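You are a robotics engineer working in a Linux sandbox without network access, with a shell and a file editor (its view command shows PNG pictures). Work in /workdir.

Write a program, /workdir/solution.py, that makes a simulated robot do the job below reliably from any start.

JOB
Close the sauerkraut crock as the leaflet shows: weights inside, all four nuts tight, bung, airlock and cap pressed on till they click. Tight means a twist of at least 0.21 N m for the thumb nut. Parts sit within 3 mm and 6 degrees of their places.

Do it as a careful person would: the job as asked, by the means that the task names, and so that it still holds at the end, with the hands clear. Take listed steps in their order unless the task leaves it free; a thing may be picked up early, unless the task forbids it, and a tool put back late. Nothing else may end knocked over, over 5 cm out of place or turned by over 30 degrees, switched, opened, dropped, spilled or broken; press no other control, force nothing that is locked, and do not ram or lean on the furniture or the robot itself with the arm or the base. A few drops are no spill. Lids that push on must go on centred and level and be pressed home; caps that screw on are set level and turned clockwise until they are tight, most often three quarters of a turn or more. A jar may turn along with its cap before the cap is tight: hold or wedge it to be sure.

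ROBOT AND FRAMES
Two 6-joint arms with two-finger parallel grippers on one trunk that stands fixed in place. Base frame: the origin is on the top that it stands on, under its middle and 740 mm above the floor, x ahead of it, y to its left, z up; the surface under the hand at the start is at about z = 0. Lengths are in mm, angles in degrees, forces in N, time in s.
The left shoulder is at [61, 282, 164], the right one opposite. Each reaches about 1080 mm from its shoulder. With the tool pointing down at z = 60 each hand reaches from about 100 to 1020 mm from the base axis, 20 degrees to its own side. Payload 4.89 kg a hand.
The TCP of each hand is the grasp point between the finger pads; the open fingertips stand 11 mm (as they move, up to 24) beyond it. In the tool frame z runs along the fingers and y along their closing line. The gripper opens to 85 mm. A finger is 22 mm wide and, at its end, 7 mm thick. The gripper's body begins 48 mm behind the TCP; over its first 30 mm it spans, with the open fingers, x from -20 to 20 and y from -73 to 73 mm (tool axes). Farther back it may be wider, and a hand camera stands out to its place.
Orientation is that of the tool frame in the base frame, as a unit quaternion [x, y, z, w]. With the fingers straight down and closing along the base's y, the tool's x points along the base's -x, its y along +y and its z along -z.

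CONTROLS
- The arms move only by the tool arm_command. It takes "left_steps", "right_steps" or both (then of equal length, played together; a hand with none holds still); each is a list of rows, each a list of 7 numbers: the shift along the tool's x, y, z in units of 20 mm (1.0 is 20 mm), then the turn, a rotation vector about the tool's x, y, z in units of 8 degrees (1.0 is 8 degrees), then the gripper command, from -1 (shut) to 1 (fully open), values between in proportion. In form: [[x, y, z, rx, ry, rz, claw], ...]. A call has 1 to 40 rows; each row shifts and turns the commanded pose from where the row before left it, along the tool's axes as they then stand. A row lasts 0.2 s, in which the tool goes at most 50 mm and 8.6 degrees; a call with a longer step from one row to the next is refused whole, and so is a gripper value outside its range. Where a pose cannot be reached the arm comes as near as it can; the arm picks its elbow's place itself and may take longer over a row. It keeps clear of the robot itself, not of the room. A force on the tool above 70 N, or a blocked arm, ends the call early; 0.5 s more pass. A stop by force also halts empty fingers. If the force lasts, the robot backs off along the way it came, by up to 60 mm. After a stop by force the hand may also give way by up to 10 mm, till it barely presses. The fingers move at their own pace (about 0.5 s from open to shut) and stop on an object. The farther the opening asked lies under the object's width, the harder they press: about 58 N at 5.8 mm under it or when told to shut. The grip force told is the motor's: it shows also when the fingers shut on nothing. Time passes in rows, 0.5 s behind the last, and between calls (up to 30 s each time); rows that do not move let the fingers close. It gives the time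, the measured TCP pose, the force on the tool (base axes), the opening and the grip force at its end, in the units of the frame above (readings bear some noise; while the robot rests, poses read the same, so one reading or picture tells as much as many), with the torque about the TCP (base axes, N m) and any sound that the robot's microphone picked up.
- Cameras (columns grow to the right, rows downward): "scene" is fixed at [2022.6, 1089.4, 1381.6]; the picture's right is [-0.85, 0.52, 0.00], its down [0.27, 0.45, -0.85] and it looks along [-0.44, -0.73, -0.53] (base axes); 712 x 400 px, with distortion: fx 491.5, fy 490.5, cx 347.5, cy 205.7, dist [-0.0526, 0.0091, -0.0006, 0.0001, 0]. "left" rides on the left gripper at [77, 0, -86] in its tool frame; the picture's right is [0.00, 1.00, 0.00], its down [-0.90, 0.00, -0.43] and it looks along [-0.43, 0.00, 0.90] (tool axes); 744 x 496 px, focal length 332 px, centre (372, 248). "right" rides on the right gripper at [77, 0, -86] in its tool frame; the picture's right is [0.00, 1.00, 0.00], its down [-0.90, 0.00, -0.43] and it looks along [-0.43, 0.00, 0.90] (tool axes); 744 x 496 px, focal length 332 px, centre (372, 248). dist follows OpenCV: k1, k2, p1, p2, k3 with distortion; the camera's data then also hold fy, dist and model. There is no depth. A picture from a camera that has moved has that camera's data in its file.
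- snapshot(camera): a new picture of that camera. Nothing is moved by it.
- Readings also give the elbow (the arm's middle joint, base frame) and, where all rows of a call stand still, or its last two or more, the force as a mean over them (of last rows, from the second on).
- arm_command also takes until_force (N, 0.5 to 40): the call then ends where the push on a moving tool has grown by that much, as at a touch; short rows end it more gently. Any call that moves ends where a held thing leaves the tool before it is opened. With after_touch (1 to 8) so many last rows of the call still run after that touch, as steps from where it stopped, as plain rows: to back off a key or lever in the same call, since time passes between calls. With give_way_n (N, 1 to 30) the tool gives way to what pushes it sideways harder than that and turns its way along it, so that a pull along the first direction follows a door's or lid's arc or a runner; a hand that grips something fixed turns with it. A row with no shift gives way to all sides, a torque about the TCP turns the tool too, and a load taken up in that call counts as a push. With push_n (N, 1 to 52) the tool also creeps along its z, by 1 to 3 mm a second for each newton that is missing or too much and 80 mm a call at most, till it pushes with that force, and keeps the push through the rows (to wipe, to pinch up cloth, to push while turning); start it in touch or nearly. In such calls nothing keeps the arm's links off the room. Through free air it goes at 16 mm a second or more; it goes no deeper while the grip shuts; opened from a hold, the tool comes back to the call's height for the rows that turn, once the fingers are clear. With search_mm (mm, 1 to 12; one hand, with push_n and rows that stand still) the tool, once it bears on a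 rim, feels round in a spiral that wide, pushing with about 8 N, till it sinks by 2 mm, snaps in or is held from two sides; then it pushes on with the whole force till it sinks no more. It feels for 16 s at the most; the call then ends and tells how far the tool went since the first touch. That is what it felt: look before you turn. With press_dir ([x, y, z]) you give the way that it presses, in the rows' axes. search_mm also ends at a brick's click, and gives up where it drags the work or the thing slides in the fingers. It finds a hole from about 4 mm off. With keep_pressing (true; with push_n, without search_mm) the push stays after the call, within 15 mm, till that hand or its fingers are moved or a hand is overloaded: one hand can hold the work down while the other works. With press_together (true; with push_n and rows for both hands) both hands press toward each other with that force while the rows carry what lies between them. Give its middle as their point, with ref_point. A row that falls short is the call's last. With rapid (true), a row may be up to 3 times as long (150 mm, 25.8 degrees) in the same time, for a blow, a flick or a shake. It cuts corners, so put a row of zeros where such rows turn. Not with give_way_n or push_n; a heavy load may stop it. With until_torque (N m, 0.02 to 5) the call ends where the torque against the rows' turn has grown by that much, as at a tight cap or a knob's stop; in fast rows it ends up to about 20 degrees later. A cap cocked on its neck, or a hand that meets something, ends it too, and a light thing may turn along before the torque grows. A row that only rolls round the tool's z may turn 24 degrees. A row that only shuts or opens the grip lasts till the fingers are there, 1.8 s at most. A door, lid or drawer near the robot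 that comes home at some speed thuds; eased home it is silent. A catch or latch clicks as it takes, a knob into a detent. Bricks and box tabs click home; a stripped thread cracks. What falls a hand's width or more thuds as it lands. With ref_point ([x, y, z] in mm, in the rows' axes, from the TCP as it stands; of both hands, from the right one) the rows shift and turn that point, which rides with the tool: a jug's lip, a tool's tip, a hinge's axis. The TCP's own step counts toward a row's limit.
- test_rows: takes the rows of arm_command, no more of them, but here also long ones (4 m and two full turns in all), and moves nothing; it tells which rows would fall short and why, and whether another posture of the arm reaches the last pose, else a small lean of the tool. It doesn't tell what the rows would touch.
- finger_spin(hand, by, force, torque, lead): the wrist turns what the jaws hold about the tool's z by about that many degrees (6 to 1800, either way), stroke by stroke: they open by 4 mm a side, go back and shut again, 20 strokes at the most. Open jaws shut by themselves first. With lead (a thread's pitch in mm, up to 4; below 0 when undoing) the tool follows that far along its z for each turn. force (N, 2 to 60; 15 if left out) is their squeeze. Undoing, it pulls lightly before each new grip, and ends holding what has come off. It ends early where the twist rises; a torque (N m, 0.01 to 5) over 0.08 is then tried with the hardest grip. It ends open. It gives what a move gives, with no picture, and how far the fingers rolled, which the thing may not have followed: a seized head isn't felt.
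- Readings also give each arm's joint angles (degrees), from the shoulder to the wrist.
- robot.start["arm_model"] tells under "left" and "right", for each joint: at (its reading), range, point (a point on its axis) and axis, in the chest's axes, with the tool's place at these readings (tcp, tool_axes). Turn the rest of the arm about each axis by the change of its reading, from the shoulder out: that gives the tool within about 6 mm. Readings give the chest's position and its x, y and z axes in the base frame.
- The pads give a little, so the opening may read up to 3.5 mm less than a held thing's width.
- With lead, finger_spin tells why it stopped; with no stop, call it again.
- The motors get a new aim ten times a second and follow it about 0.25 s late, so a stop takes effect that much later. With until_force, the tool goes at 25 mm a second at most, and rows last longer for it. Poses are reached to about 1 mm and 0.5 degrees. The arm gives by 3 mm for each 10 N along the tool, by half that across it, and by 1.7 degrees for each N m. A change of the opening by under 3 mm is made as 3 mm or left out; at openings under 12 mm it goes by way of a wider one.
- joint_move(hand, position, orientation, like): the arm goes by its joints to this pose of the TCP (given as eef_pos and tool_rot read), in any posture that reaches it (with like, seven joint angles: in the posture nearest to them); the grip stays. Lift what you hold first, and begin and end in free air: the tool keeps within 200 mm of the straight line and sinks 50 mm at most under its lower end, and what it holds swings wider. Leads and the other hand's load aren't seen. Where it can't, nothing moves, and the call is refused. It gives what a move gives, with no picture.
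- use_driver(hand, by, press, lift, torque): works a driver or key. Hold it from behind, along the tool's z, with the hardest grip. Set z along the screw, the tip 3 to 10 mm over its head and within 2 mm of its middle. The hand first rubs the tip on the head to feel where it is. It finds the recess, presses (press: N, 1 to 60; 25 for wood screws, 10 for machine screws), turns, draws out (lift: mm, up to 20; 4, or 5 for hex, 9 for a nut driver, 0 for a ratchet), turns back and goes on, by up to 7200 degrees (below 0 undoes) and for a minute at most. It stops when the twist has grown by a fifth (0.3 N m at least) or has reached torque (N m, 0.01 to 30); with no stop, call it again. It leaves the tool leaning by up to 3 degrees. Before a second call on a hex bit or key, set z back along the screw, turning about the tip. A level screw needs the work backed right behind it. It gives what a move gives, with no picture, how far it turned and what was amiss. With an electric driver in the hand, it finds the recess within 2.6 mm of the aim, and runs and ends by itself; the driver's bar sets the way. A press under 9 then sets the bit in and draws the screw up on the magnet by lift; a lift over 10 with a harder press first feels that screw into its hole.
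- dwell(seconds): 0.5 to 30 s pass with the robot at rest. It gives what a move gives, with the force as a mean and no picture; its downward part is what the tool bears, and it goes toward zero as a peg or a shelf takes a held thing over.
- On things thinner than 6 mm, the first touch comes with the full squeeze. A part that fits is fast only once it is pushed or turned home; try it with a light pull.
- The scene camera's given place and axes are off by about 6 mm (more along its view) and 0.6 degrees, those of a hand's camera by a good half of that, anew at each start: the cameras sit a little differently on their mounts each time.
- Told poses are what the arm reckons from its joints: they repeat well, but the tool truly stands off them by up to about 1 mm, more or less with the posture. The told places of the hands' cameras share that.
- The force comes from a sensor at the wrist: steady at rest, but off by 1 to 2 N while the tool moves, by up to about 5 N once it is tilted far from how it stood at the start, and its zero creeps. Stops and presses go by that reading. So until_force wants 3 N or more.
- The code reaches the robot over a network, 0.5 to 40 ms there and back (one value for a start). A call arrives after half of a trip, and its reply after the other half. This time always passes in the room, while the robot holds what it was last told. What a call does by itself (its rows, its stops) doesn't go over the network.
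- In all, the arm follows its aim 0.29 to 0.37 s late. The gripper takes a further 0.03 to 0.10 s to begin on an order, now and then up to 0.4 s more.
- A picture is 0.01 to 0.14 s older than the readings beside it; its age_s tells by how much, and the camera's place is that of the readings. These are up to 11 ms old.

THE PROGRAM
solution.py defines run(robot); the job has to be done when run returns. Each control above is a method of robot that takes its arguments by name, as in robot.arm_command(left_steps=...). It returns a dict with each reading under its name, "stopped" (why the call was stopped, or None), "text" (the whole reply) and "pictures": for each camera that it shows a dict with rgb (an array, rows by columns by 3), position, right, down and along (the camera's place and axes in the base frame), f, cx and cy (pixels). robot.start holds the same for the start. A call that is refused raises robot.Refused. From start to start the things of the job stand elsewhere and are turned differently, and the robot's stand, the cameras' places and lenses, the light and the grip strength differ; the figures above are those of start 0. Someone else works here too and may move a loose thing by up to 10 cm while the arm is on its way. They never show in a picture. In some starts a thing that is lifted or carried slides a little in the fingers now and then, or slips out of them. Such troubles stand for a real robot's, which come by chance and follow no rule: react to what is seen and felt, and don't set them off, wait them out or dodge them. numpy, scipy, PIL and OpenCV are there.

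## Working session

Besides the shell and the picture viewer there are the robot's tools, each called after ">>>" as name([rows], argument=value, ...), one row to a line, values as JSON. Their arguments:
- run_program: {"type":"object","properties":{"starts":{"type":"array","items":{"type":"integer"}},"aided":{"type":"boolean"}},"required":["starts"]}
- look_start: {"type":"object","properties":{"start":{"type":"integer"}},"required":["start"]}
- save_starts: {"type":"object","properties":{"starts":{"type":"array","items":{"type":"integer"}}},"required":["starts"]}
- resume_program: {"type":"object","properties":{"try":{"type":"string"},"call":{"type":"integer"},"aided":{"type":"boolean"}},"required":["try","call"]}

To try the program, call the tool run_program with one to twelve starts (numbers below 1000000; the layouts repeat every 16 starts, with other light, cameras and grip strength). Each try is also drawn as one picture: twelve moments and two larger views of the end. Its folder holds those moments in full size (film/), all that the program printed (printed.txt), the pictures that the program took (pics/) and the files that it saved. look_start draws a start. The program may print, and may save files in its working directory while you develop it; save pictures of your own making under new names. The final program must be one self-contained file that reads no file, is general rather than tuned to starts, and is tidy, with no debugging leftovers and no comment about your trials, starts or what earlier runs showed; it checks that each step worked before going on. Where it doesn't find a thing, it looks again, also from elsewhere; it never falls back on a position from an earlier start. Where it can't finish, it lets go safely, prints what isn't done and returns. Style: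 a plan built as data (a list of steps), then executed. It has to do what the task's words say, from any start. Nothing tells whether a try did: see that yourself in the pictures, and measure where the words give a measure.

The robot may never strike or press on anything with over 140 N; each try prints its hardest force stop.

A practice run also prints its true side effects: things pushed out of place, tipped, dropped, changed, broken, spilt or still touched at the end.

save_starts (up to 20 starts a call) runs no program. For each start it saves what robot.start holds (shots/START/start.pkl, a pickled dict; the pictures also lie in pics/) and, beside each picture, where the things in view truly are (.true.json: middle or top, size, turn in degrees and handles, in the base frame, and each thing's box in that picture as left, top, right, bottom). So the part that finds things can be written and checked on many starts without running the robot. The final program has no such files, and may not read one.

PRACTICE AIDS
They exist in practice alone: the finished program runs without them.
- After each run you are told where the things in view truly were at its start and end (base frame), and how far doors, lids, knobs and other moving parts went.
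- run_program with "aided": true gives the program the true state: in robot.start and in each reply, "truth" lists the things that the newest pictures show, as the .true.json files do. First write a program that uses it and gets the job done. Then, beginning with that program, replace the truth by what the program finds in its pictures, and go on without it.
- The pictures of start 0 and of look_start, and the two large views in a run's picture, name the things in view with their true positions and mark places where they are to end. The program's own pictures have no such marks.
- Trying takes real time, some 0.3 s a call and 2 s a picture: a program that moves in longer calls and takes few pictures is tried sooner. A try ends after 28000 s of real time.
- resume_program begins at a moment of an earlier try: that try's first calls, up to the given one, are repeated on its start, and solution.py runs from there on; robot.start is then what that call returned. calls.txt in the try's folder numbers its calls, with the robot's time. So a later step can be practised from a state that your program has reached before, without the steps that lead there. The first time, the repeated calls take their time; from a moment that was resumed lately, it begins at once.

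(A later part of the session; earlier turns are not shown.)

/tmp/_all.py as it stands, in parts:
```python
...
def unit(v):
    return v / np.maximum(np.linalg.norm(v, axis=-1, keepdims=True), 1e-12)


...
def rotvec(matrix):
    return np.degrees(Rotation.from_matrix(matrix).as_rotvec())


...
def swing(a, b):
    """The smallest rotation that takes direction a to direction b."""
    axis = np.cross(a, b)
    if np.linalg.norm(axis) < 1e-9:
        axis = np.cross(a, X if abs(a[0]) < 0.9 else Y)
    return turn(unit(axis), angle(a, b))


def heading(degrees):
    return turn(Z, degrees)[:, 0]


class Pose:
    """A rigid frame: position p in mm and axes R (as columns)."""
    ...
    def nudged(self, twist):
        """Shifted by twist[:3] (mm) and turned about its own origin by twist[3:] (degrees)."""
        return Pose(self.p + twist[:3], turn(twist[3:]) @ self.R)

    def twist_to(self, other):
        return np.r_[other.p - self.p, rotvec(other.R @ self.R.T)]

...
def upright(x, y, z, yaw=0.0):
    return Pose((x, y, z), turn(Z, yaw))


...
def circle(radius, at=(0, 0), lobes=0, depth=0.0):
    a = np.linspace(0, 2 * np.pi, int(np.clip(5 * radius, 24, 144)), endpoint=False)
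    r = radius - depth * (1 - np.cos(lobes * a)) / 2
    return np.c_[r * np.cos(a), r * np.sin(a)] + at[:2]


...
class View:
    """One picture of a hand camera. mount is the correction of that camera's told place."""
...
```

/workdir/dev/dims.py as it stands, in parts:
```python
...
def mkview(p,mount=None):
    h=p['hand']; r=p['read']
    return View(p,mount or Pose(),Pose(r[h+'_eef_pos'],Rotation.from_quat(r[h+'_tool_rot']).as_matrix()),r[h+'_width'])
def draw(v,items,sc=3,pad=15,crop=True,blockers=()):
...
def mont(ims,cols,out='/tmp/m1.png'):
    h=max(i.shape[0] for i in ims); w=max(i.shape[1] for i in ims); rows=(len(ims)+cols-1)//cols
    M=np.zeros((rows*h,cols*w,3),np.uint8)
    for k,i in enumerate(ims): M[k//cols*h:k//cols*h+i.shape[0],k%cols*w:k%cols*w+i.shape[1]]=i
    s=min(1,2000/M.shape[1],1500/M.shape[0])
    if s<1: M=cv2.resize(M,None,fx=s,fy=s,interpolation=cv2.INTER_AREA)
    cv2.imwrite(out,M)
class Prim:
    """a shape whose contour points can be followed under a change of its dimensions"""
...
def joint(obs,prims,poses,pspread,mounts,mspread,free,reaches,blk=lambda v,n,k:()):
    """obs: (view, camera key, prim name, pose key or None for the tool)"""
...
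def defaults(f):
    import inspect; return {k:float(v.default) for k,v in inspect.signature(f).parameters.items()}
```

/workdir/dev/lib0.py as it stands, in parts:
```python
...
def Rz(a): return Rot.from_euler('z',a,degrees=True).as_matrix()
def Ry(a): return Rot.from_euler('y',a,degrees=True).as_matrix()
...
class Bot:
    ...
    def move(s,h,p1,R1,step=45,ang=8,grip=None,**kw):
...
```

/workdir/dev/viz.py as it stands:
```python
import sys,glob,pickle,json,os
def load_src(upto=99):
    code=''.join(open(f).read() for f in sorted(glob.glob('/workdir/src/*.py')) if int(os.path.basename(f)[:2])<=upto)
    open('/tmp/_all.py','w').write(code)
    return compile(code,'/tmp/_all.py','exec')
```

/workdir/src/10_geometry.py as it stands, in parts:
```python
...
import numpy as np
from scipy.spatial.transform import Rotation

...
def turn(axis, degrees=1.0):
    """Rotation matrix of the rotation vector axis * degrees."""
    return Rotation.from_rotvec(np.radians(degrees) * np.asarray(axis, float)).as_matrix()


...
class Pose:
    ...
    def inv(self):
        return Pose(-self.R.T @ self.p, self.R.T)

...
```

View /tmp/m1.png

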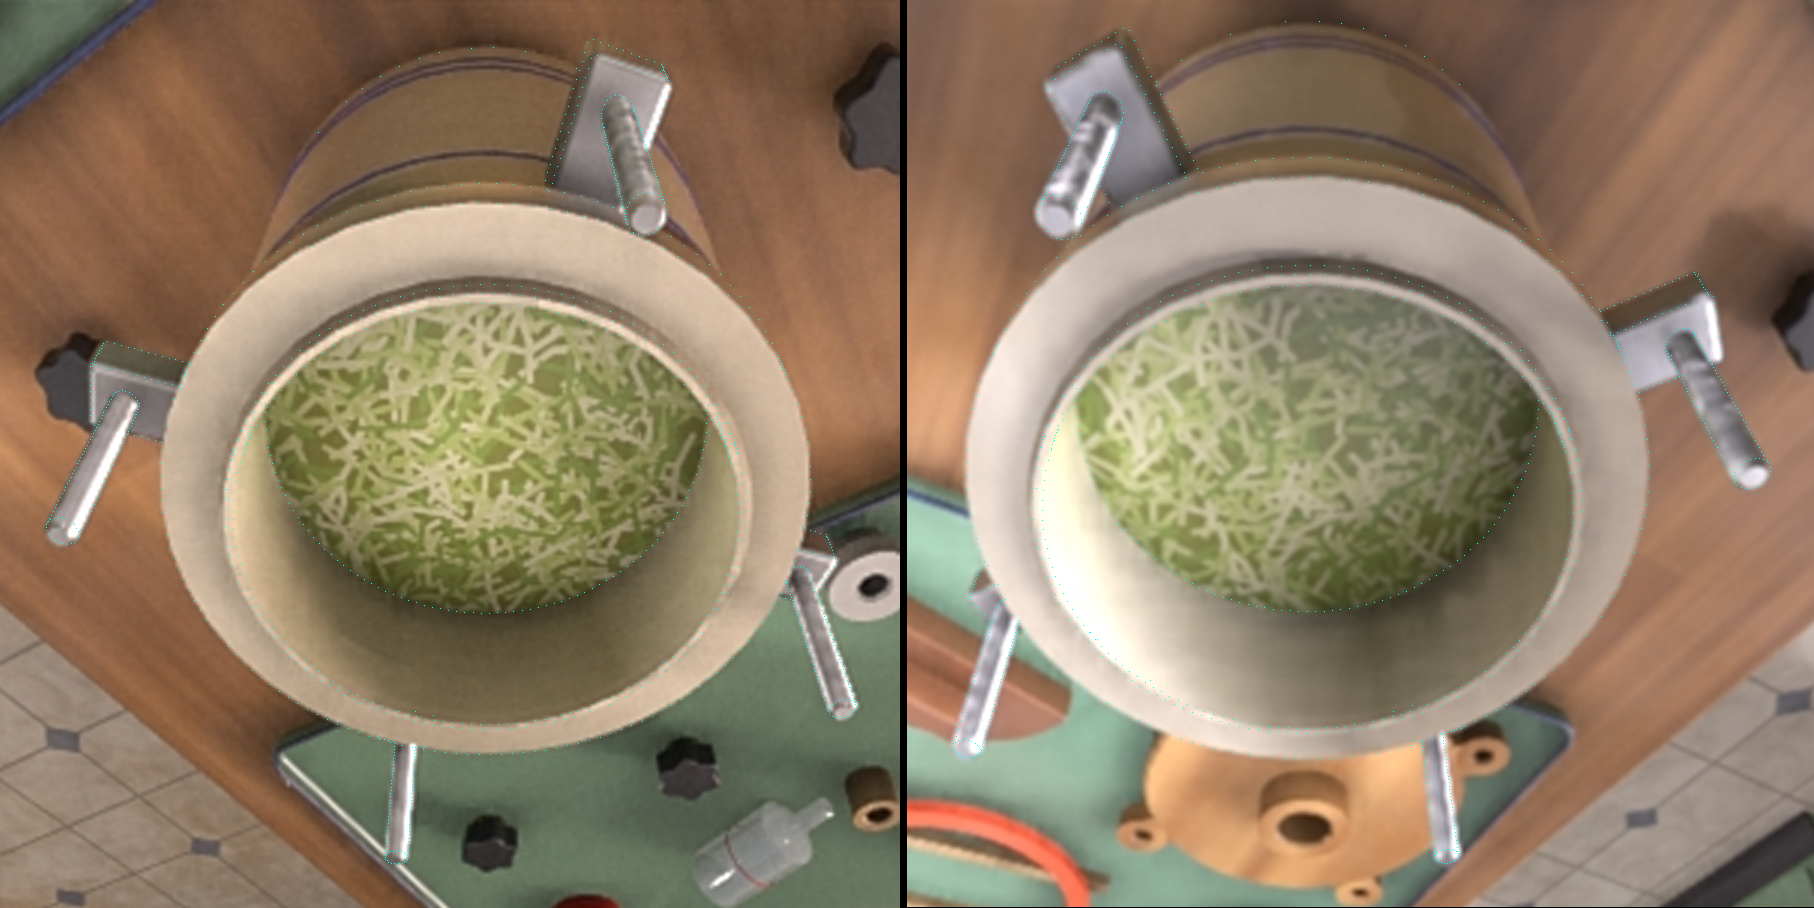

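```bash
cd /workdir; cat >> dev/dims.py <<'EOF'
class LPrim:
    def __init__(s,make,par): s.make=make; s.par=dict(par); s.build(); s.shape=s
    def pts(s,par):
        P=[];T=[]
        for a,b,n in s.make(**par):
            a=np.array(a,float); b=np.array(b,float); P.append(a+np.linspace(0,1,n)[:,None]*(b-a)); T.append(np.tile(unit(b-a),(n,1)))
        return np.vstack(P),np.vstack(T)
    def build(s): s.P,s.T=s.pts(s.par)
    def contour(s,eye): return s.P,s.T
    def deriv(s,local,key):
        from scipy.spatial import cKDTree
        return ((s.pts({**s.par,key:s.par[key]+0.001})[0]-s.P)/0.001)[cKDTree(s.P).query(local)[1]]
def fingers(y0=42.6,y1=43.8,y2=50,zt=11,zt2=9,zb=-26.5,zb2=-26.5,xw=11,xf=-11):
    L=[]
    for s in (1,-1):
        L+=[((xw,s*y1,-24),(xw,s*y1,4),40),((xw,s*y2,-24),(xw,s*y2,4),40),((xw,s*45,zt2),(xw,s*49,zt2),12),((xw,s*45,zb),(xw,s*49,zb),12),
            ((xf,s*y0,-24),(xf,s*y0,4),40),((-5,s*y0,zt),(5,s*y0,zt),15)]
    return L
EOF
cat > dev/t1.py <<'EOF'
exec(open('/workdir/dev/dims.py').read())
m,par=pickle.load(open('/tmp/cal.pkl','rb'))
mounts={k:Pose().nudged(np.array(v)) for k,v in m.items()}
poses={}; obs=[]; fo=[]
for s,p0 in (('0',upright(521.5,48.5,0,88.8)),('2',upright(509.5,16,0,9.3))):
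    for p in pickle.load(open(f'runs/006_start{s}/log.pkl','rb')):
        if p['tag']=='crock':
            v=mkview(p)
            poses[s,p['hand']]=p0; obs.append((v,(s,p['hand']),'crock',(s,p['hand']))); fo.append((v,(s,p['hand']),'fingers',None))
par.update(zl=135,rb=65)
prims={'crock':Prim(crock,par),'fingers':LPrim(fingers,defaults(fingers))}
for o in fo: o[0].mount=mounts[o[1]]
mont([draw(o[0],[(prims['fingers'].shape,o[0].tool)],2) for o in fo[::8]],2,'/tmp/m2.png')
ff=[('fingers',k) for k in prims['fingers'].par if k not in ('xw',)]
free=[('crock',k) for k in par if k not in('rf',)]
joint(obs+fo,prims,poses,[3,3,1e-3,1e-3,1e-3,2],mounts,[3,3,3,.3,.3,.3],[],[8,6,5,4,3])
joint(obs+fo,prims,poses,[3,3,1e-3,1e-3,1e-3,2],mounts,[3,3,3,.3,.3,.3],free+ff,[4,3,3,2,2,2,2,2])
pickle.dump(({k:Pose().twist_to(m) for k,m in mounts.items()},prims['crock'].par,prims['fingers'].par),open('/tmp/cal2.pkl','wb'))
mont([draw(o[0],[(prims['fingers'].shape,o[0].tool)],2) for o in fo[::8]],2)
for o in fo[::2]:
    v=o[0]; print(o[1],(v.tool.inv()@v.told).p,rotvec((v.tool.inv()@v.told).R),v.width)
EOF
time python3 dev/t1.py
```

```text
median miss 0.635, within 1px 0.66
mount ('0', 'right') [ 0.14 -0.6  -2.61 -0.25  0.44 -0.26]
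mount ('0', 'left') [ 2.4  -4.41  8.62  0.05  0.15  0.09]
mount ('2', 'right') [ 0.4   1.31  3.1  -0.2  -0.26  0.03]
mount ('2', 'left') [-0.76 -2.06  9.56 -0.12  0.11  0.18]
pose ('0', 'right') [521.71  49.03  -0.  ] yaw 88.66 tilt 0.00
pose ('0', 'left') [520.91  48.36  -0.  ] yaw 88.69 tilt 0.00
pose ('2', 'right') [509.98  16.09  -0.  ] yaw 9.11 tilt 0.00
pose ('2', 'left') [509.2  15.7  -0. ] yaw 9.43 tilt 0.00
median miss 0.511, within 1px 0.72
mount ('0', 'right') [ 0.28  0.09 -2.51 -0.09  0.39 -0.21]
mount ('0', 'left') [ 2.31 -3.58  8.55  0.24  0.19  0.01]
mount ('2', 'right') [ 0.12  1.92  3.16 -0.07 -0.19  0.03]
mount ('2', 'left') [-0.6  -1.09  9.51  0.1   0.09  0.11]
pose ('0', 'right') [521.8   49.01  -0.  ] yaw 88.60 tilt 0.00
pose ('0', 'left') [520.98  48.4   -0.  ] yaw 88.78 tilt 0.00
pose ('2', 'right') [510.01  16.16  -0.  ] yaw 9.14 tilt 0.00
pose ('2', 'left') [509.2   15.72  -0.  ] yaw 9.54 tilt 0.00
fingers {'y0': 42.2, 'y1': 43.74, 'y2': 48.94, 'zt': 9.68, 'zt2': 6.82, 'zb': -27.01, 'zb2': -26.5, 'xw': 11.0, 'xf': -10.41}
crock {'rb': 66.24, 'rf': 72.0, 'zf0': 120.84, 'zf': 130.41, 'rl': 57.95, 'zl': 134.01, 'ri': 56.07, 'zc': 87.85, 'R': 83.94, 'rs': 3.0, 'zs': 159.71, 'b1': 91.26, 'bw': 7.68, 'zb0': 101.12, 'zb1': 111.58}
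('0', 'right') [ 76.43   0.25 -85.16] [-20.03 -19.91  88.41] 85.2
('0', 'right') [ 76.29  -0.09 -85.61] [-19.9  -19.9   88.33] 85.2
('0', 'right') [ 76.19  -0.5  -86.07] [-19.91 -20.02  88.46] 85.2
('0', 'right') [ 77.02   0.76 -85.57] [-19.92 -20.11  88.42] 85.2
('0', 'left') [ 77.17   0.42 -86.95] [-20.   -20.01  88.34] 85.2
('0', 'left') [ 76.96  -0.18 -87.2 ] [-19.96 -20.01  88.37] 85.2
('0', 'left') [ 76.86  -0.23 -86.88] [-20.03 -20.03  88.35] 85.2
('0', 'left') [ 76.19   0.01 -87.03] [-20.05 -19.92  88.3 ] 85.2
('2', 'right') [ 76.9    0.26 -85.6 ] [-20.05 -19.81  88.27] 85.2
('2', 'right') [ 76.74   0.25 -85.63] [-20.04 -20.    88.25] 85.2
('2', 'right') [ 76.77   0.3  -85.57] [-20.05 -20.03  88.25] 85.2
('2', 'right') [ 76.83  -0.17 -85.44] [-20.01 -20.08  88.33] 85.2
('2', 'left') [ 76.75  -0.13 -86.79] [-20.   -20.01  88.23] 85.2
('2', 'left') [ 76.98  -0.26 -86.9 ] [-19.96 -19.91  88.33] 85.2
('2', 'left') [ 76.61  -0.24 -86.99] [-19.98 -19.97  88.16] 85.2
('2', 'left') [ 77.14  -0.2  -86.84] [-20.06 -19.91  88.23] 85.2
real	0m24.951s
user	0m26.769s
sys	0m0.551s
```

View /tmp/m1.png

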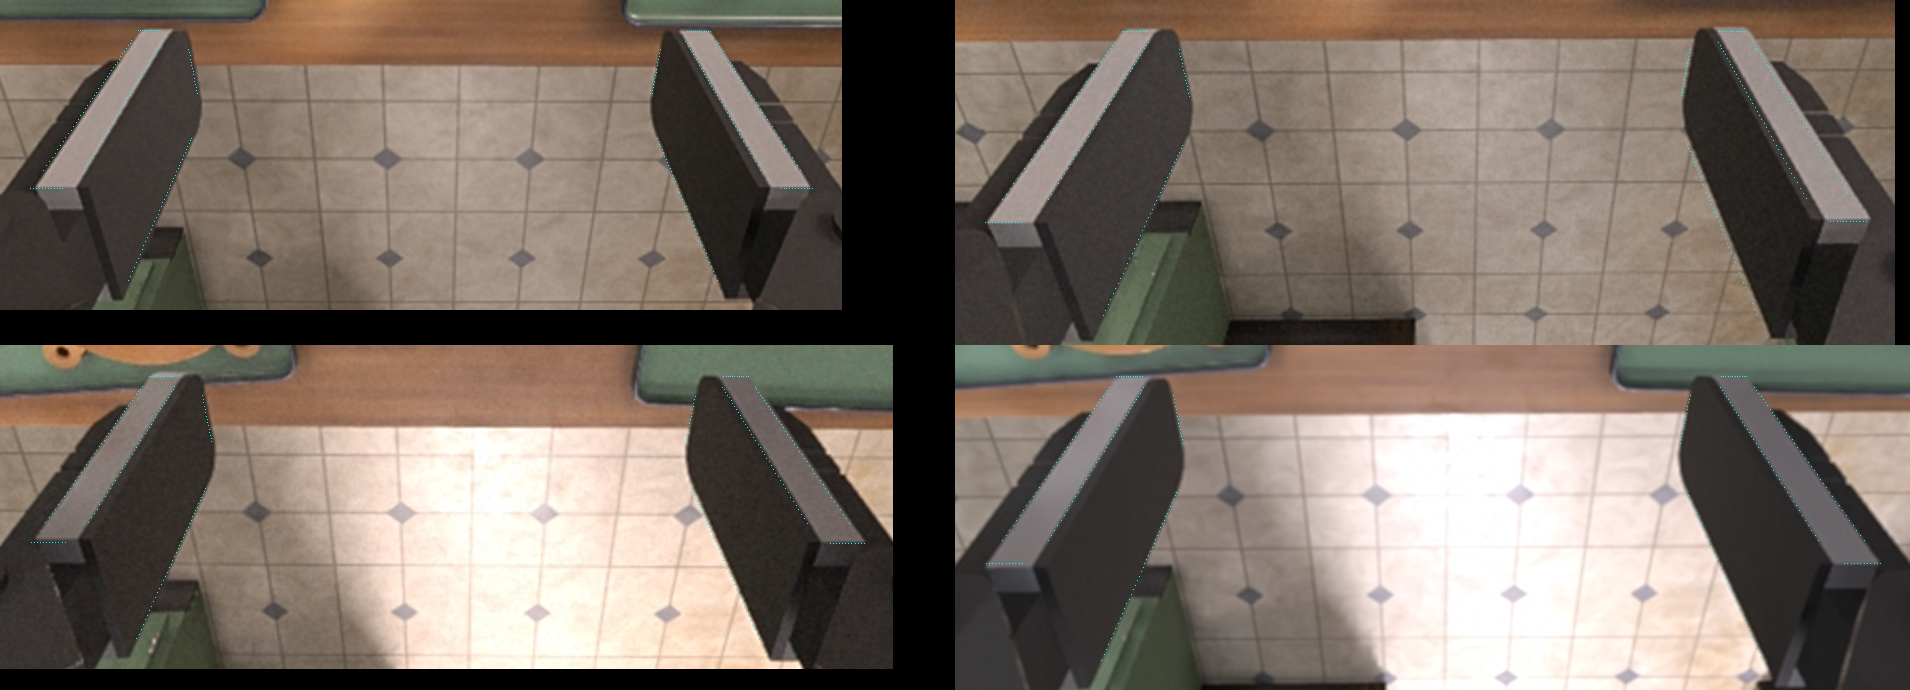

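```bash
cd /workdir; cat src/10_geometry.py > solution.py; cat >> solution.py <<'EOF'
np.set_printoptions(suppress=True,precision=2,linewidth=170)
DOWN=np.diag([-1.,1,-1])
def run(robot):
    h='left'
    def rd(r): return Pose(r[h+'_eef_pos'],Rotation.from_quat(r[h+'_tool_rot']).as_matrix())
    C=[rd(robot.start)]
    def go(T,extra=0,step=45):
        c=C[0]; tw=c.twist_to(T); n=int(max(1,np.ceil(np.linalg.norm(tw[:3])/step),np.ceil(np.linalg.norm(tw[3:])/8)))
        rows=[]
        for i in range(n):
            a=c.nudged(tw*i/n); d=a.inv()@c.nudged(tw*(i+1)/n)
            rows.append([*map(float,d.p/20),*map(float,rotvec(d.R)/8),1.])
        C[0]=T
        return robot.arm_command(left_steps=rows+[[0,0,0,0,0,0,1]]*extra)
    def cam():
        s=robot.snapshot(camera=h); p=s['pictures'][h]
        return Pose(p['position'],Rotation.from_matrix(np.array([p['right'],p['down'],p['along']]).T).as_matrix()),s
    for T in (Pose((500,250,300),DOWN),Pose((501,250,300),DOWN),Pose((501,250,250),turn(Z,30)@DOWN),Pose((560,200,250),turn(Z,-30)@DOWN),Pose((560,200,240),turn(Z,-30)@DOWN)):
        r=go(T); print('go   ',T.twist_to(rd(r)),(rd(r).inv()@cam()[0]).p)
        for k in range(3):
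            r=robot.dwell(seconds=0.5); print('dwell',T.twist_to(rd(r)),(rd(r).inv()@cam()[0]).p if k==2 else '')
    for y in (300,330,360,390,420):
        r=go(Pose((450,y,330),DOWN)); s=robot.snapshot(camera='scene')
        print(y,r['left_joint angles'],[(t['centre'],t['yaw']) for t in s['truth'] if 'leaflet' in t['name']])
    r=robot.test_rows(left_steps=[[0,0,0,0,0,20,1],[-40,0,0,0,0,0,1]]); print(r)
    r=go(Pose((450,300,330),DOWN))
    r=go(Pose((340,330,60),turn(Z,-90)@DOWN))
    for claw in (1,-0.3,-1):
        robot.arm_command(left_steps=[[0,0,0,0,0,0,claw]]*3)
        r=robot.arm_command(left_steps=[[0,0,1,0,0,0,claw]]*3,until_force=4); print(r['text'].split('right_eef')[0],r['stopped'])
        r=robot.dwell(seconds=0.5); print(r['left_eef_pos'],r['left_ft_force'],r['left_width'])
        r=robot.arm_command(left_steps=[[0,0,-1,0,0,0,claw]]*2); print(r['left_eef_pos'])
EOF
```

```text
(no output)
```

>>> run_program(starts=[0], aided=true)

```text
start 0: the program ran to its end; ended at 52 s after 55 calls; force stops 0; side effects: none; picture: runs/007_start0/film.png
truly, at the start (base frame, mm): kraut crock middle [522.0, 48.0, 81.0], turned 89.0 degrees; stoneware weight middle [460.0, -96.0, 22.0], turned 26.0 degrees; stoneware weight middle [639.0, -316.0, 22.0], turned 90.0 degrees; crock gasket middle [482.0, -297.0, 16.0], turned 90.0 degrees; crock lid middle [618.0, -151.0, 19.0], turned 90.0 degrees; airlock float middle [446.0, 423.0, 20.0], turned -143.0 degrees; thumb nut middle [654.0, 282.0, 14.0], turned -9.0 degrees; thumb nut middle [401.0, 55.0, 10.0], turned 144.0 degrees; thumb nut middle [646.0, 4.0, 10.0], turned -59.0 degrees; thumb nut middle [546.0, 276.0, 14.0], turned -44.0 degrees; rubber bung middle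 [445.0, 202.0, 16.0], turned 22.0 degrees; airlock cup middle [531.0, 345.0, 21.0], turned -153.0 degrees; airlock cap middle [647.0, 381.0, 10.0], turned 90.0 degrees; lid tray middle [552.0, -225.0, 6.0], turned 90.0 degrees; airlock tray middle [557.0, 341.0, 13.0], turned 90.0 degrees; crock leaflet middle [201.0, 46.0, 133.0], turned 96.0 degrees
truly, at the end (base frame, mm): kraut crock middle [522.0, 48.0, 81.0], turned 89.0 degrees; stoneware weight middle [460.0, -96.0, 22.0], turned 26.0 degrees; stoneware weight middle [639.0, -316.0, 22.0], turned 90.0 degrees; crock gasket middle [482.0, -297.0, 16.0], turned 90.0 degrees; crock lid middle [618.0, -151.0, 19.0], turned 90.0 degrees; airlock float middle [446.0, 423.0, 20.0], turned -143.0 degrees; thumb nut middle [654.0, 282.0, 14.0], turned -9.0 degrees; thumb nut middle [401.0, 55.0, 10.0], turned 144.0 degrees; thumb nut middle [646.0, 4.0, 10.0], turned -59.0 degrees; thumb nut middle [546.0, 276.0, 14.0], turned -44.0 degrees; rubber bung middle [445.0, 202.0, 16.0], turned 22.0 degrees; airlock cup middle [531.0, 345.0, 21.0], turned -153.0 degrees; airlock cap middle [647.0, 381.0, 10.0], turned 90.0 degrees; airlock tray middle [557.0, 341.0, 13.0], turned 90.0 degrees; crock leaflet middle [214.0, 52.0, 133.0], turned 92.0 degrees; lid tray middle [552.0, -225.0, 6.0], turned 90.0 degrees
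: [546.0, 276.0, 14.0], 'size': [30.0, 30.0, 20.0], 'yaw': -44.0, 'tilt': 0, 'foot_top_z': [4.0, 24.0]}, {'name': 'rubber bung', 'centre': [445.0, 202.0, 16.0], 'size': [32.0, 32.0, 23.0], 'yaw': 22.0, 'tilt': 0, 'foot_top_z': [4.0, 27.0]}, {'name': 'airlock cup', 'centre': [531.0, 345.0, 21.0], 'size': [34.0, 34.0, 75.0], 'yaw': -153.0, 'tilt': 90, 'foot_top_z': [4.0, 38.0]}, {'name': 'airlock cap', 'centre': [647.0, 381.0, 10.0], 'size': [41.0, 41.0, 12.0], 'yaw': 90.0, 'tilt': 0, 'foot_top_z': [4.0, 16.0]}, {'name': 'lid tray', 'centre': [552.0, -225.0, 6.0], 'size': [330.0, 320.0, 12.0], 'yaw': 90.0, 'tilt': 0, 'foot_top_z': [0.0, 12.0]}, {'name': 'airlock tray', 'centre': [557.0, 341.0, 13.0], 'size': [330.0, 320.0, 26.0], 'yaw': 90.0, 'tilt': 0, 'foot_top_z': [0.0, 26.0]}, {'name': 'crock leaflet', 'centre': [214.0, 52.0, 133.0], 'size': [420.0, 193.0, 265.0], 'yaw': 92.0, 'tilt': 0, 'foot_top_z': [0.0, 265.0]}], 'pictures': {}}
time: 37.7
left_eef_pos: [339.4, 330.3, 10.7]
left_tool_rot: [0.706, 0.708, 0.0, 0.001]
left_ft_force: [0.2, 0.0, 0.7]
left_ft_torque: [0.0, 0.09, -0.01]
left_width: 85.2
left_gripper_force: 0.1
left_joint angles: [-9.4, -6.0, 0.0, 154.4, 148.5, 90.0, -99.2]
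left_elbow: [17.2, 406.1, 586.9]
 stopped in row 3 (left hand): the force on the tool changed by as much as was asked; the commanded pose now lies on the row's line, as far along as the tool got
[339.3, 330.3, 10.7] [-0.3, 0.1, 0.4] 85.2
[339.1, 330.1, 50.9]
time: 43.4
left_eef_pos: [339.9, 330.1, 23.4]
left_tool_rot: [0.706, 0.708, 0.0, 0.0]
left_ft_force: [0.0, 0.3, 1.0]
left_ft_torque: [-0.06, -0.03, 0.01]
left_width: 30.0
left_gripper_force: 0.1
left_joint angles: [-9.3, -9.1, 0.0, 153.4, 144.3, 90.0, -99.1]
left_elbow: [-5.0, 402.0, 584.0]
 stopped in row 2 (left hand): the force on the tool changed by as much as was asked; the commanded pose now lies on the row's line, as far along as the tool got
[339.9, 330.1, 23.5] [0.1, 0.2, 0.5] 30.0
[339.5, 330.1, 64.0]
time: 49.4
left_eef_pos: [339.4, 330.2, 23.8]
left_tool_rot: [0.706, 0.708, 0.0, 0.001]
left_ft_force: [0.3, 0.2, 0.5]
left_ft_torque: [-0.03, 0.03, 0.0]
left_width: 0.0
left_gripper_force: 44.0
left_joint angles: [-9.3, -9.3, 0.0, 153.5, 144.3, 90.0, -99.1]
left_elbow: [-7.0, 402.0, 583.0]
 stopped in row 3 (left hand): the force on the tool changed by as much as was asked; the commanded pose now lies on the row's line, as far along as the tool got
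[339.4, 330.2, 23.8] [0.1, 0.0, 0.8] 0.0
[339.1, 330.2, 63.5]
```

```bash
cd /workdir; cat $(ls -d runs/*_start0 | tail -1)/printed.txt | cut -c1-400 | head -48
```

```text
go    [-0.9   0.7   0.8   0.    0.   -0.11] [ 76.8   -0.05 -86.9 ]
dwell [-0.9   0.7   0.8   0.    0.   -0.11] 
dwell [-0.9   0.7   0.8   0.    0.   -0.11] 
dwell [-0.9   0.7   0.8   0.    0.   -0.11] [ 76.8   -0.15 -87.  ]
go    [-0.4   0.9   0.7   0.    0.   -0.11] [ 77.     0.15 -87.1 ]
dwell [-0.4   0.9   0.7   0.    0.   -0.11] 
dwell [-0.4   0.9   0.7   0.    0.   -0.11] 
dwell [-0.4   0.9   0.7   0.    0.   -0.11] [ 77.     0.15 -87.1 ]
go    [-0.4   0.7   0.3  -0.06  0.22  0.02] [ 77.19   0.61 -86.8 ]
dwell [-0.5   0.7   0.5  -0.25  0.05  0.02] 
dwell [-0.4   0.8   0.5  -0.25  0.05  0.02] 
dwell [-0.4   0.8   0.5  -0.25  0.05  0.02] [ 77.1    0.45 -86.97]
go    [ 0.    0.4  -0.3   0.06  0.22  0.2 ] [ 77.29  -0.13 -87.2 ]
dwell [-0.1   0.6  -0.2   0.03  0.11  0.34] 
dwell [-0.1   0.6  -0.2   0.03  0.11  0.34] 
dwell [-0.1   0.6  -0.2   0.03  0.11  0.34] [ 77.16  -0.04 -87.15]
go    [0.   0.6  0.   0.03 0.11 0.34] [ 77.28  -0.22 -87.15]
dwell [0.   0.6  0.3  0.03 0.11 0.34] 
dwell [0.   0.6  0.3  0.03 0.11 0.34] 
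dwell [0.   0.6  0.3  0.03 0.11 0.34] [ 77.37  -0.27 -87.05]
300 [-2.3, -14.9, 0.0, 105.2, 90.7, 89.8, -1.9] [([201.0, 46.0, 133.0], 96.0)]
330 [-6.7, -15.7, 0.0, 105.9, 90.1, 89.8, -6.5] [([201.0, 46.0, 133.0], 96.0)]
360 [-11.4, -16.7, 0.0, 106.5, 89.9, 89.8, -11.2] [([202.0, 47.0, 133.0], 95.0)]
390 [-15.8, -17.2, 0.0, 106.9, 89.7, 89.8, -15.6] [([208.0, 50.0, 133.0], 94.0)]
420 [-20.4, -17.4, 0.0, 107.0, 89.6, 89.8, -20.1] [([214.0, 52.0, 133.0], 92.0)]
{'stopped': None, 'text': 'left hand would fall short: row 1, 2 (row 1: joint 6 at its end (1 is at the shoulder); short by 1.0 mm and 4.0 degrees; another posture of the arm reaches the last pose)', 'left hand would fall short': 'row 1, 2 (row 1: joint 6 at its end (1 is at the shoulder); short by 1.0 mm and 4.0 degrees; another posture of the arm reaches the last pose)', 'truth': [{'name': 'krau
time: 37.7
left_eef_pos: [339.4, 330.3, 10.7]
left_tool_rot: [0.706, 0.708, 0.0, 0.001]
left_ft_force: [0.2, 0.0, 0.7]
left_ft_torque: [0.0, 0.09, -0.01]
left_width: 85.2
left_gripper_force: 0.1
left_joint angles: [-9.4, -6.0, 0.0, 154.4, 148.5, 90.0, -99.2]
left_elbow: [17.2, 406.1, 586.9]
 stopped in row 3 (left hand): the force on the tool changed by as much as was asked; the commanded pose now lies on the row's line, as far along as the tool got
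[339.3, 330.3, 10.7] [-0.3, 0.1, 0.4] 85.2
[339.1, 330.1, 50.9]
time: 43.4
left_eef_pos: [339.9, 330.1, 23.4]
left_tool_rot: [0.706, 0.708, 0.0, 0.0]
left_ft_force: [0.0, 0.3, 1.0]
left_ft_torque: [-0.06, -0.03, 0.01]
left_width: 30.0
left_gripper_force: 0.1
left_joint angles: [-9.3, -9.1, 0.0, 153.4, 144.3, 90.0, -99.1]
left_elbow: [-5.0, 402.0, 584.0]
 stopped in row 2 (left hand): the force on the tool changed by as much as was asked; the commanded pose now lies on the row's line, as far along as the tool got
```

```bash
cd /workdir; cat >> dev/dims.py <<'EOF'
CAM0={h:Pose((76.9,0,z),np.array([[0,1,0],[-0.9028,0,-0.43],[-0.43,0,0.9028]]).T) for h,z in (('left',-87.0),('right',-85.6))}
def fileview(path,mount,width=85.2):
    j=json.load(open(path[:-4]+'.json')); j['rgb']=cv2.imread(path)[...,::-1]
    v=View(j,mount,None,width); v.tool=v.told@CAM0['left' if 'left' in path else 'right'].inv(); return v
def lid(r=74,t=10,re=12,rh=4,R=84,rb=18,zb=30,rbh=11,nw=8):
    pr=[(circle(r),0,t),(circle(rb),t,zb)]; ho=[(circle(rbh),0,zb)]
    for a in (45,135,225,315): pr+=[(circle(re,R*heading(a)),0,t),(box(70,80,-nw,nw,a),0,t)]; ho+=[(circle(rh,R*heading(a)),0,t)]
    return pr,ho
def gasket(ro=71,ri=59,t=7): return [(circle(ro),0,t)],[(circle(ri),0,t)]
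def halfdisc(r,g):
    a0=np.arcsin(g/r); a=np.linspace(a0,np.pi-a0,100); x=r*np.cos(a0)
    return np.vstack([np.c_[r*np.cos(a),r*np.sin(a)],np.c_[np.linspace(-x,x,70)[1:-1],np.full(68,g)]])
def weight(r=53,g=2,t=18,hx=20,h0=14,h1=30,zh=36): return [(halfdisc(r,g),0,t),(box(-hx,hx,h0,h1),t,zh)],[]
def nut(r=15,d=3,z0=8,z1=20,rh=7): return [(circle(rh),0,z0),(circle(r,lobes=6,depth=d),z0,z1)],[]
def bung(r0=11,z0=13,r1=16,z1=23,rh=5): return [(circle(r0),0,z0),(circle(r1),z0,z1)],[(circle(rh),0,z1)]
def cup(r0=5,z0=25,r1=17,z1=75): return [(circle(r0),0,z0),(circle(r1),z0,z1)],[]
def cyl(r=11,z1=31): return [(circle(r),0,z1)],[]
EOF
cat > dev/t2.py <<'EOF'
exec(open('/workdir/dev/dims.py').read())
m,_,_=pickle.load(open('/tmp/cal2.pkl','rb'))
mounts={k:Pose().nudged(np.array(v)) for k,v in m.items() if k[0]=='0'}
VR=[fileview(f'runs/004_start0/pics/{n}_right.png',mounts['0','right']) for n in ('033','039','041','043','046')]
VL=[fileview(f'runs/004_start0/pics/{n}_left.png',mounts['0','left']) for n in ('018','020','022','024','027','029')]
prims={f.__name__:Prim(f,defaults(f)) for f in (lid,gasket,weight,nut,bung,cup)}
prims['float']=Prim(cyl,dict(r=11,z1=31)); prims['cap']=Prim(cyl,dict(r=20.5,z1=12))
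a=heading(-153+180)
poses={'lid':upright(618,-153,4,89),'gasket':upright(482,-300,12),'weight':upright(639+27.5,-319,4,89),'nut':upright(546,276,4,-44),'bung':upright(445,202,4),'float':upright(446,423,4),'cap':upright(647,381,4),'cup':Pose(np.array([531,345,21])-37.5*a,swing(Z,a))}
sel={'lid':VR[:2]+VR[2:4],'gasket':[VR[0],VR[2],VR[4]],'weight':VR[1:],'nut':VL[:5],'bung':[VL[3],VL[4]],'float':[VL[2],VL[4]],'cap':[VL[0],VL[1],VL[2],VL[4],VL[5]],'cup':[VL[0],VL[1],VL[2],VL[4]]}
obs=[(v,('0','right' if v in VR else 'left'),k,k) for k in sel for v in sel[k]]
sp={k:[3,3,1e-3,1e-3,1e-3,3] for k in poses}; sp['cup']=[3,3,1e-3,1e-3,1e-3,3]
joint(obs,prims,poses,sp,mounts,[1e-3]*6,[],[8,6,5])
free=[(k,a) for k in prims for a in prims[k].par]
joint(obs,prims,poses,sp,mounts,[1e-3]*6,free,[6,5,4,4,3,3,2,2,2])
mont([draw(sel[k][i],[(prims[k].shape,poses[k])],sc,8) for k,i,sc in (('lid',1,2),('gasket',1,2),('weight',2,3),('weight',3,3),('nut',0,6),('nut',3,6),('bung',0,6),('cup',0,3),('cap',4,5),('float',0,5))],4)
EOF
time python3 dev/t2.py
```

```text
median miss 0.854, within 1px 0.56
mount ('0', 'right') [ 0.28  0.09 -2.51 -0.09  0.39 -0.21]
mount ('0', 'left') [ 2.31 -3.58  8.55  0.23  0.19  0.01]
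pose lid [ 618.93 -152.15    4.  ] yaw 89.43 tilt 0.00
pose gasket [ 482.27 -299.05   12.  ] yaw 9.77 tilt 0.00
pose weight [ 666.98 -317.89    4.  ] yaw 90.14 tilt 0.00
pose nut [544.7  276.72   4.  ] yaw -42.96 tilt 0.00
pose bung [445.2  201.57   4.  ] yaw 6.56 tilt 0.00
pose float [444.76 423.     4.  ] yaw 2.60 tilt 0.00
pose cap [646.59 380.8    4.  ] yaw 5.91 tilt 0.00
pose cup [496.09 328.49  21.  ] yaw -64.87 tilt 90.00
median miss 0.417, within 1px 0.81
mount ('0', 'right') [ 0.28  0.09 -2.51 -0.09  0.39 -0.22]
mount ('0', 'left') [ 2.31 -3.58  8.55  0.23  0.19  0.01]
pose lid [ 618.57 -152.34    4.  ] yaw 89.43 tilt 0.00
pose gasket [ 482.18 -298.89   12.  ] yaw -11.48 tilt 0.00
pose weight [ 667.34 -318.35    4.  ] yaw 89.62 tilt 0.00
pose nut [545.35 276.39   4.  ] yaw -43.58 tilt 0.00
pose bung [445.3  201.29   4.  ] yaw 17.68 tilt 0.00
pose float [444.71 422.91   4.  ] yaw -31.09 tilt 0.00
pose cap [646.91 380.94   4.  ] yaw 3.84 tilt 0.00
pose cup [496.27 328.65  21.  ] yaw -64.83 tilt 90.00
weight {'r': 52.65, 'g': 2.23, 't': 16.55, 'hx': 19.64, 'h0': 13.06, 'h1': 29.1, 'zh': 33.35}
cap {'r': 20.28, 'z1': 11.05}
cup {'r0': 4.33, 'z0': 25.05, 'r1': 16.94, 'z1': 73.71}
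bung {'r0': 10.85, 'z0': 12.6, 'r1': 16.17, 'z1': 22.72, 'rh': 5.19}
nut {'r': 14.71, 'd': 2.6, 'z0': 7.06, 'z1': 19.01, 'rh': 8.87}
gasket {'ro': 70.92, 'ri': 60.57, 't': 6.79}
lid {'r': 73.03, 't': 11.94, 're': 12.08, 'rh': 4.08, 'R': 83.85, 'rb': 20.73, 'zb': 29.74, 'rbh': 12.16, 'nw': 10.47}
float {'r': 10.83, 'z1': 31.12}
real	0m4.426s
user	0m5.580s
sys	0m0.374s
```

View /tmp/m1.png

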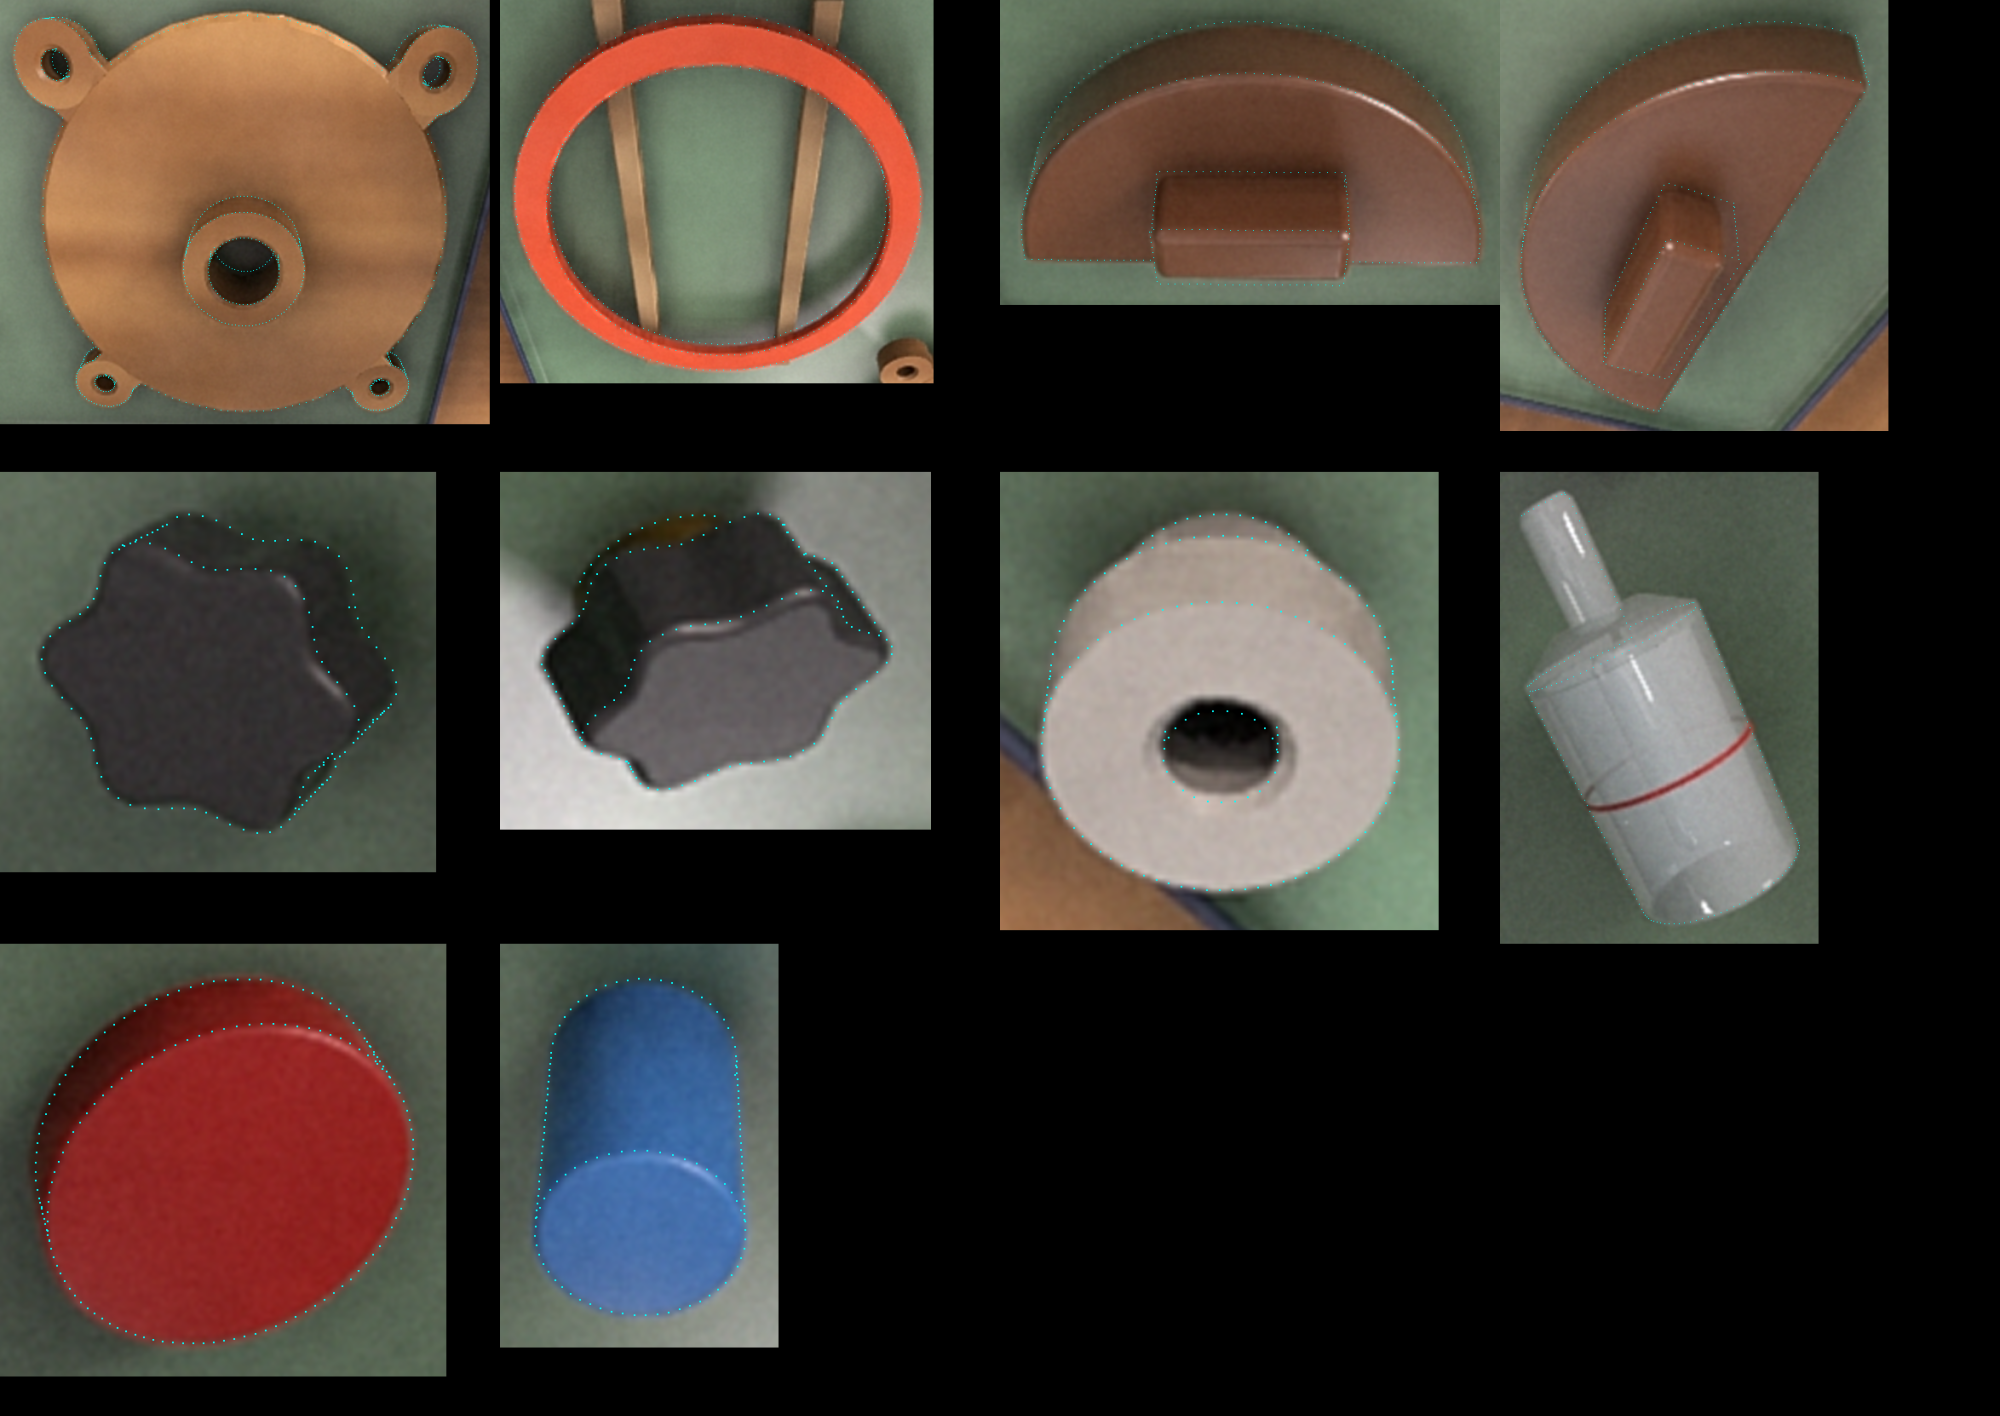

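```bash
cd /workdir; sed -i 's/^from scipy.spatial.transform import Rotation/from scipy.spatial import cKDTree\nfrom scipy.spatial.transform import Rotation/' src/10_geometry.py
cat > src/50_arm.py <<'EOF'
# ---------------------------------------------------------------- the arms

DOWN = np.diag([-1.0, 1.0, -1.0])


class Chain:
    """Kinematics and bulk of one arm, from the model that the robot tells."""

    JOINTS = [0, 1, 3, 4, 5, 6]

    def __init__(self, model, chest):
        self.at = np.array(model["at"])[self.JOINTS]
        self.limits = np.array(model["range"])[self.JOINTS] + [5, -5]
        self.points = chest(np.array(model["point"])[self.JOINTS])
        self.axes = unit(np.array(model["axis"])[self.JOINTS]) @ chest.R.T
        self.cross = np.cross(self.axes[:, None], -np.eye(3))
        self.tool = chest @ Pose(model["tcp"], Rotation.from_matrix(np.array(model["tool_axes"]).T).as_matrix())
        base, shoulder, elbow, wrist1, wrist2, wrist3 = self.points
        inward = unit(shoulder - base)
        offset = inward * np.dot(shoulder - elbow, inward)
        rods = [(0, shoulder - 10 * inward, shoulder + 18 * inward, 60), (1, shoulder, elbow + offset, 56),
                (2, elbow, wrist1, 50), (2, wrist1 - 20 * inward, wrist2, 45),
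                (3, wrist2 - 0.2 * (wrist3 - wrist2) + 0, wrist2 - 100 * self.axes[5] * 0, 45)]
        self.rods = rods

    def frames(self, q):
        frames, frame = [], Pose()
        for point, cross, a in zip(self.points, self.cross, np.radians(q - self.at)):
            R = np.eye(3) + np.sin(a) * cross + (1 - np.cos(a)) * cross @ cross
            frame = frame @ Pose(point - R @ point, R)
            frames.append(frame)
        return frames
EOF
cat dev/lib0.py > solution.py; cat >> solution.py <<'EOF'
import pickle
def run(robot):
    b=Bot(robot); log=[]
    def snap(h,tag):
        r=robot.snapshot(camera=h); p=dict(r['pictures'][h]); p['tag']=tag; p['hand']=h; p['read']={k:v for k,v in b.last.items() if k!='truth' and k!='pictures'}
        log.append(p)
    b.move('right',[520,-200,420],DOWN)
    b.move('right',[520,-130,420],Rz(90)@Ry(-55)@DOWN)
    for yaw,g in ((0,1),(0,-0.2),(90,-0.2),(-90,1),(-45,-0.7)):
        b.move('left',[520,130,390],Rz(yaw)@DOWN,grip=g); snap('right','g'); snap('left','own')
    b.move('right',[480,-260,470],Rz(100)@Ry(-55)@DOWN); snap('right','far')
    pickle.dump(log,open('log.pkl','wb'))
EOF
```

```text
(no output)
```

>>> run_program(starts=[0])

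```text
start 0: the program ran to its end; ended at 18 s after 19 calls; force stops 0; side effects: none; picture: runs/008_start0/film.png
truly, at the start (base frame, mm): kraut crock middle [522.0, 48.0, 81.0], turned 89.0 degrees; stoneware weight middle [460.0, -96.0, 22.0], turned 26.0 degrees; stoneware weight middle [639.0, -316.0, 22.0], turned 90.0 degrees; crock gasket middle [482.0, -297.0, 16.0], turned 90.0 degrees; crock lid middle [618.0, -151.0, 19.0], turned 90.0 degrees; airlock float middle [446.0, 423.0, 20.0], turned -143.0 degrees; thumb nut middle [654.0, 282.0, 14.0], turned -9.0 degrees; thumb nut middle [401.0, 55.0, 10.0], turned 144.0 degrees; thumb nut middle [646.0, 4.0, 10.0], turned -59.0 degrees; thumb nut middle [546.0, 276.0, 14.0], turned -44.0 degrees; rubber bung middle [445.0, 202.0, 16.0], turned 22.0 degrees; airlock cup middle [531.0, 345.0, 21.0], turned -153.0 degrees; airlock cap middle [647.0, 381.0, 10.0], turned 90.0 degrees; lid tray middle [552.0, -225.0, 6.0], turned 90.0 degrees; airlock tray middle [557.0, 341.0, 13.0], turned 90.0 degrees; crock leaflet middle [201.0, 46.0, 133.0], turned 96.0 degrees
truly, at the end (base frame, mm): kraut crock middle [522.0, 48.0, 81.0], turned 89.0 degrees; stoneware weight middle [460.0, -96.0, 22.0], turned 26.0 degrees; stoneware weight middle [639.0, -316.0, 22.0], turned 90.0 degrees; crock gasket middle [482.0, -297.0, 16.0], turned 90.0 degrees; crock lid middle [618.0, -151.0, 19.0], turned 90.0 degrees; airlock float middle [446.0, 423.0, 20.0], turned -143.0 degrees; thumb nut middle [654.0, 282.0, 14.0], turned -9.0 degrees; thumb nut middle [401.0, 55.0, 10.0], turned 144.0 degrees; thumb nut middle [646.0, 4.0, 10.0], turned -59.0 degrees; thumb nut middle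 [546.0, 276.0, 14.0], turned -44.0 degrees; rubber bung middle [445.0, 202.0, 16.0], turned 22.0 degrees; airlock cup middle [531.0, 345.0, 21.0], turned -153.0 degrees; airlock cap middle [647.0, 381.0, 10.0], turned 90.0 degrees; airlock tray middle [557.0, 341.0, 13.0], turned 90.0 degrees; crock leaflet middle [201.0, 46.0, 133.0], turned 96.0 degrees
right to [ 520 -200  420] err [-0.4  0.4  0.6] [ 0.23 -0.23 -0.23] j [10.3, 0.8, 0.0, 78.4, 79.4, 89.9, 10.5] pics []
right to [ 520 -130  420] err [ 0.3 -0.5 -1.1] [-0.17  0.11 -0.03] j [-5.4, -5.5, 0.0, 97.8, 84.6, 35.5, -99.2] pics []
left to [520 130 390] err [0.5 1.  0.6] [ 0.    0.   -0.11] j [17.8, 5.1, 0.0, 78.3, 83.3, 90.0, 17.8] pics []
left to [520 130 390] err [-0.4 -1.1 -0.8] [ 0.    0.   -0.11] j [18.1, 5.1, 0.0, 78.5, 83.5, 90.0, 18.0] pics []
left to [520 130 390] err [0.3 0.1 0.3] [0.08 0.08 0.16] j [17.9, 5.2, 0.0, 78.2, 83.2, 90.0, 108.2] pics []
left to [520 130 390] err [0.  1.6 0.2] [  -0.19   -0.   -112.26] j [17.7, 5.0, 0.0, 78.4, 83.2, 89.8, 175.5] pics []
left to [520 130 390] err [0.9 3.  0.2] [  -0.75   -0.56 -157.26] j [17.4, 5.0, 0.0, 78.3, 83.1, 89.4, 175.1] pics []
right to [ 480 -260  470] err [0.  0.1 0.1] [ 0.21 -0.04  0.12] j [-21.6, -3.7, 0.0, 81.9, 41.1, 45.7, -137.2] pics []
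```

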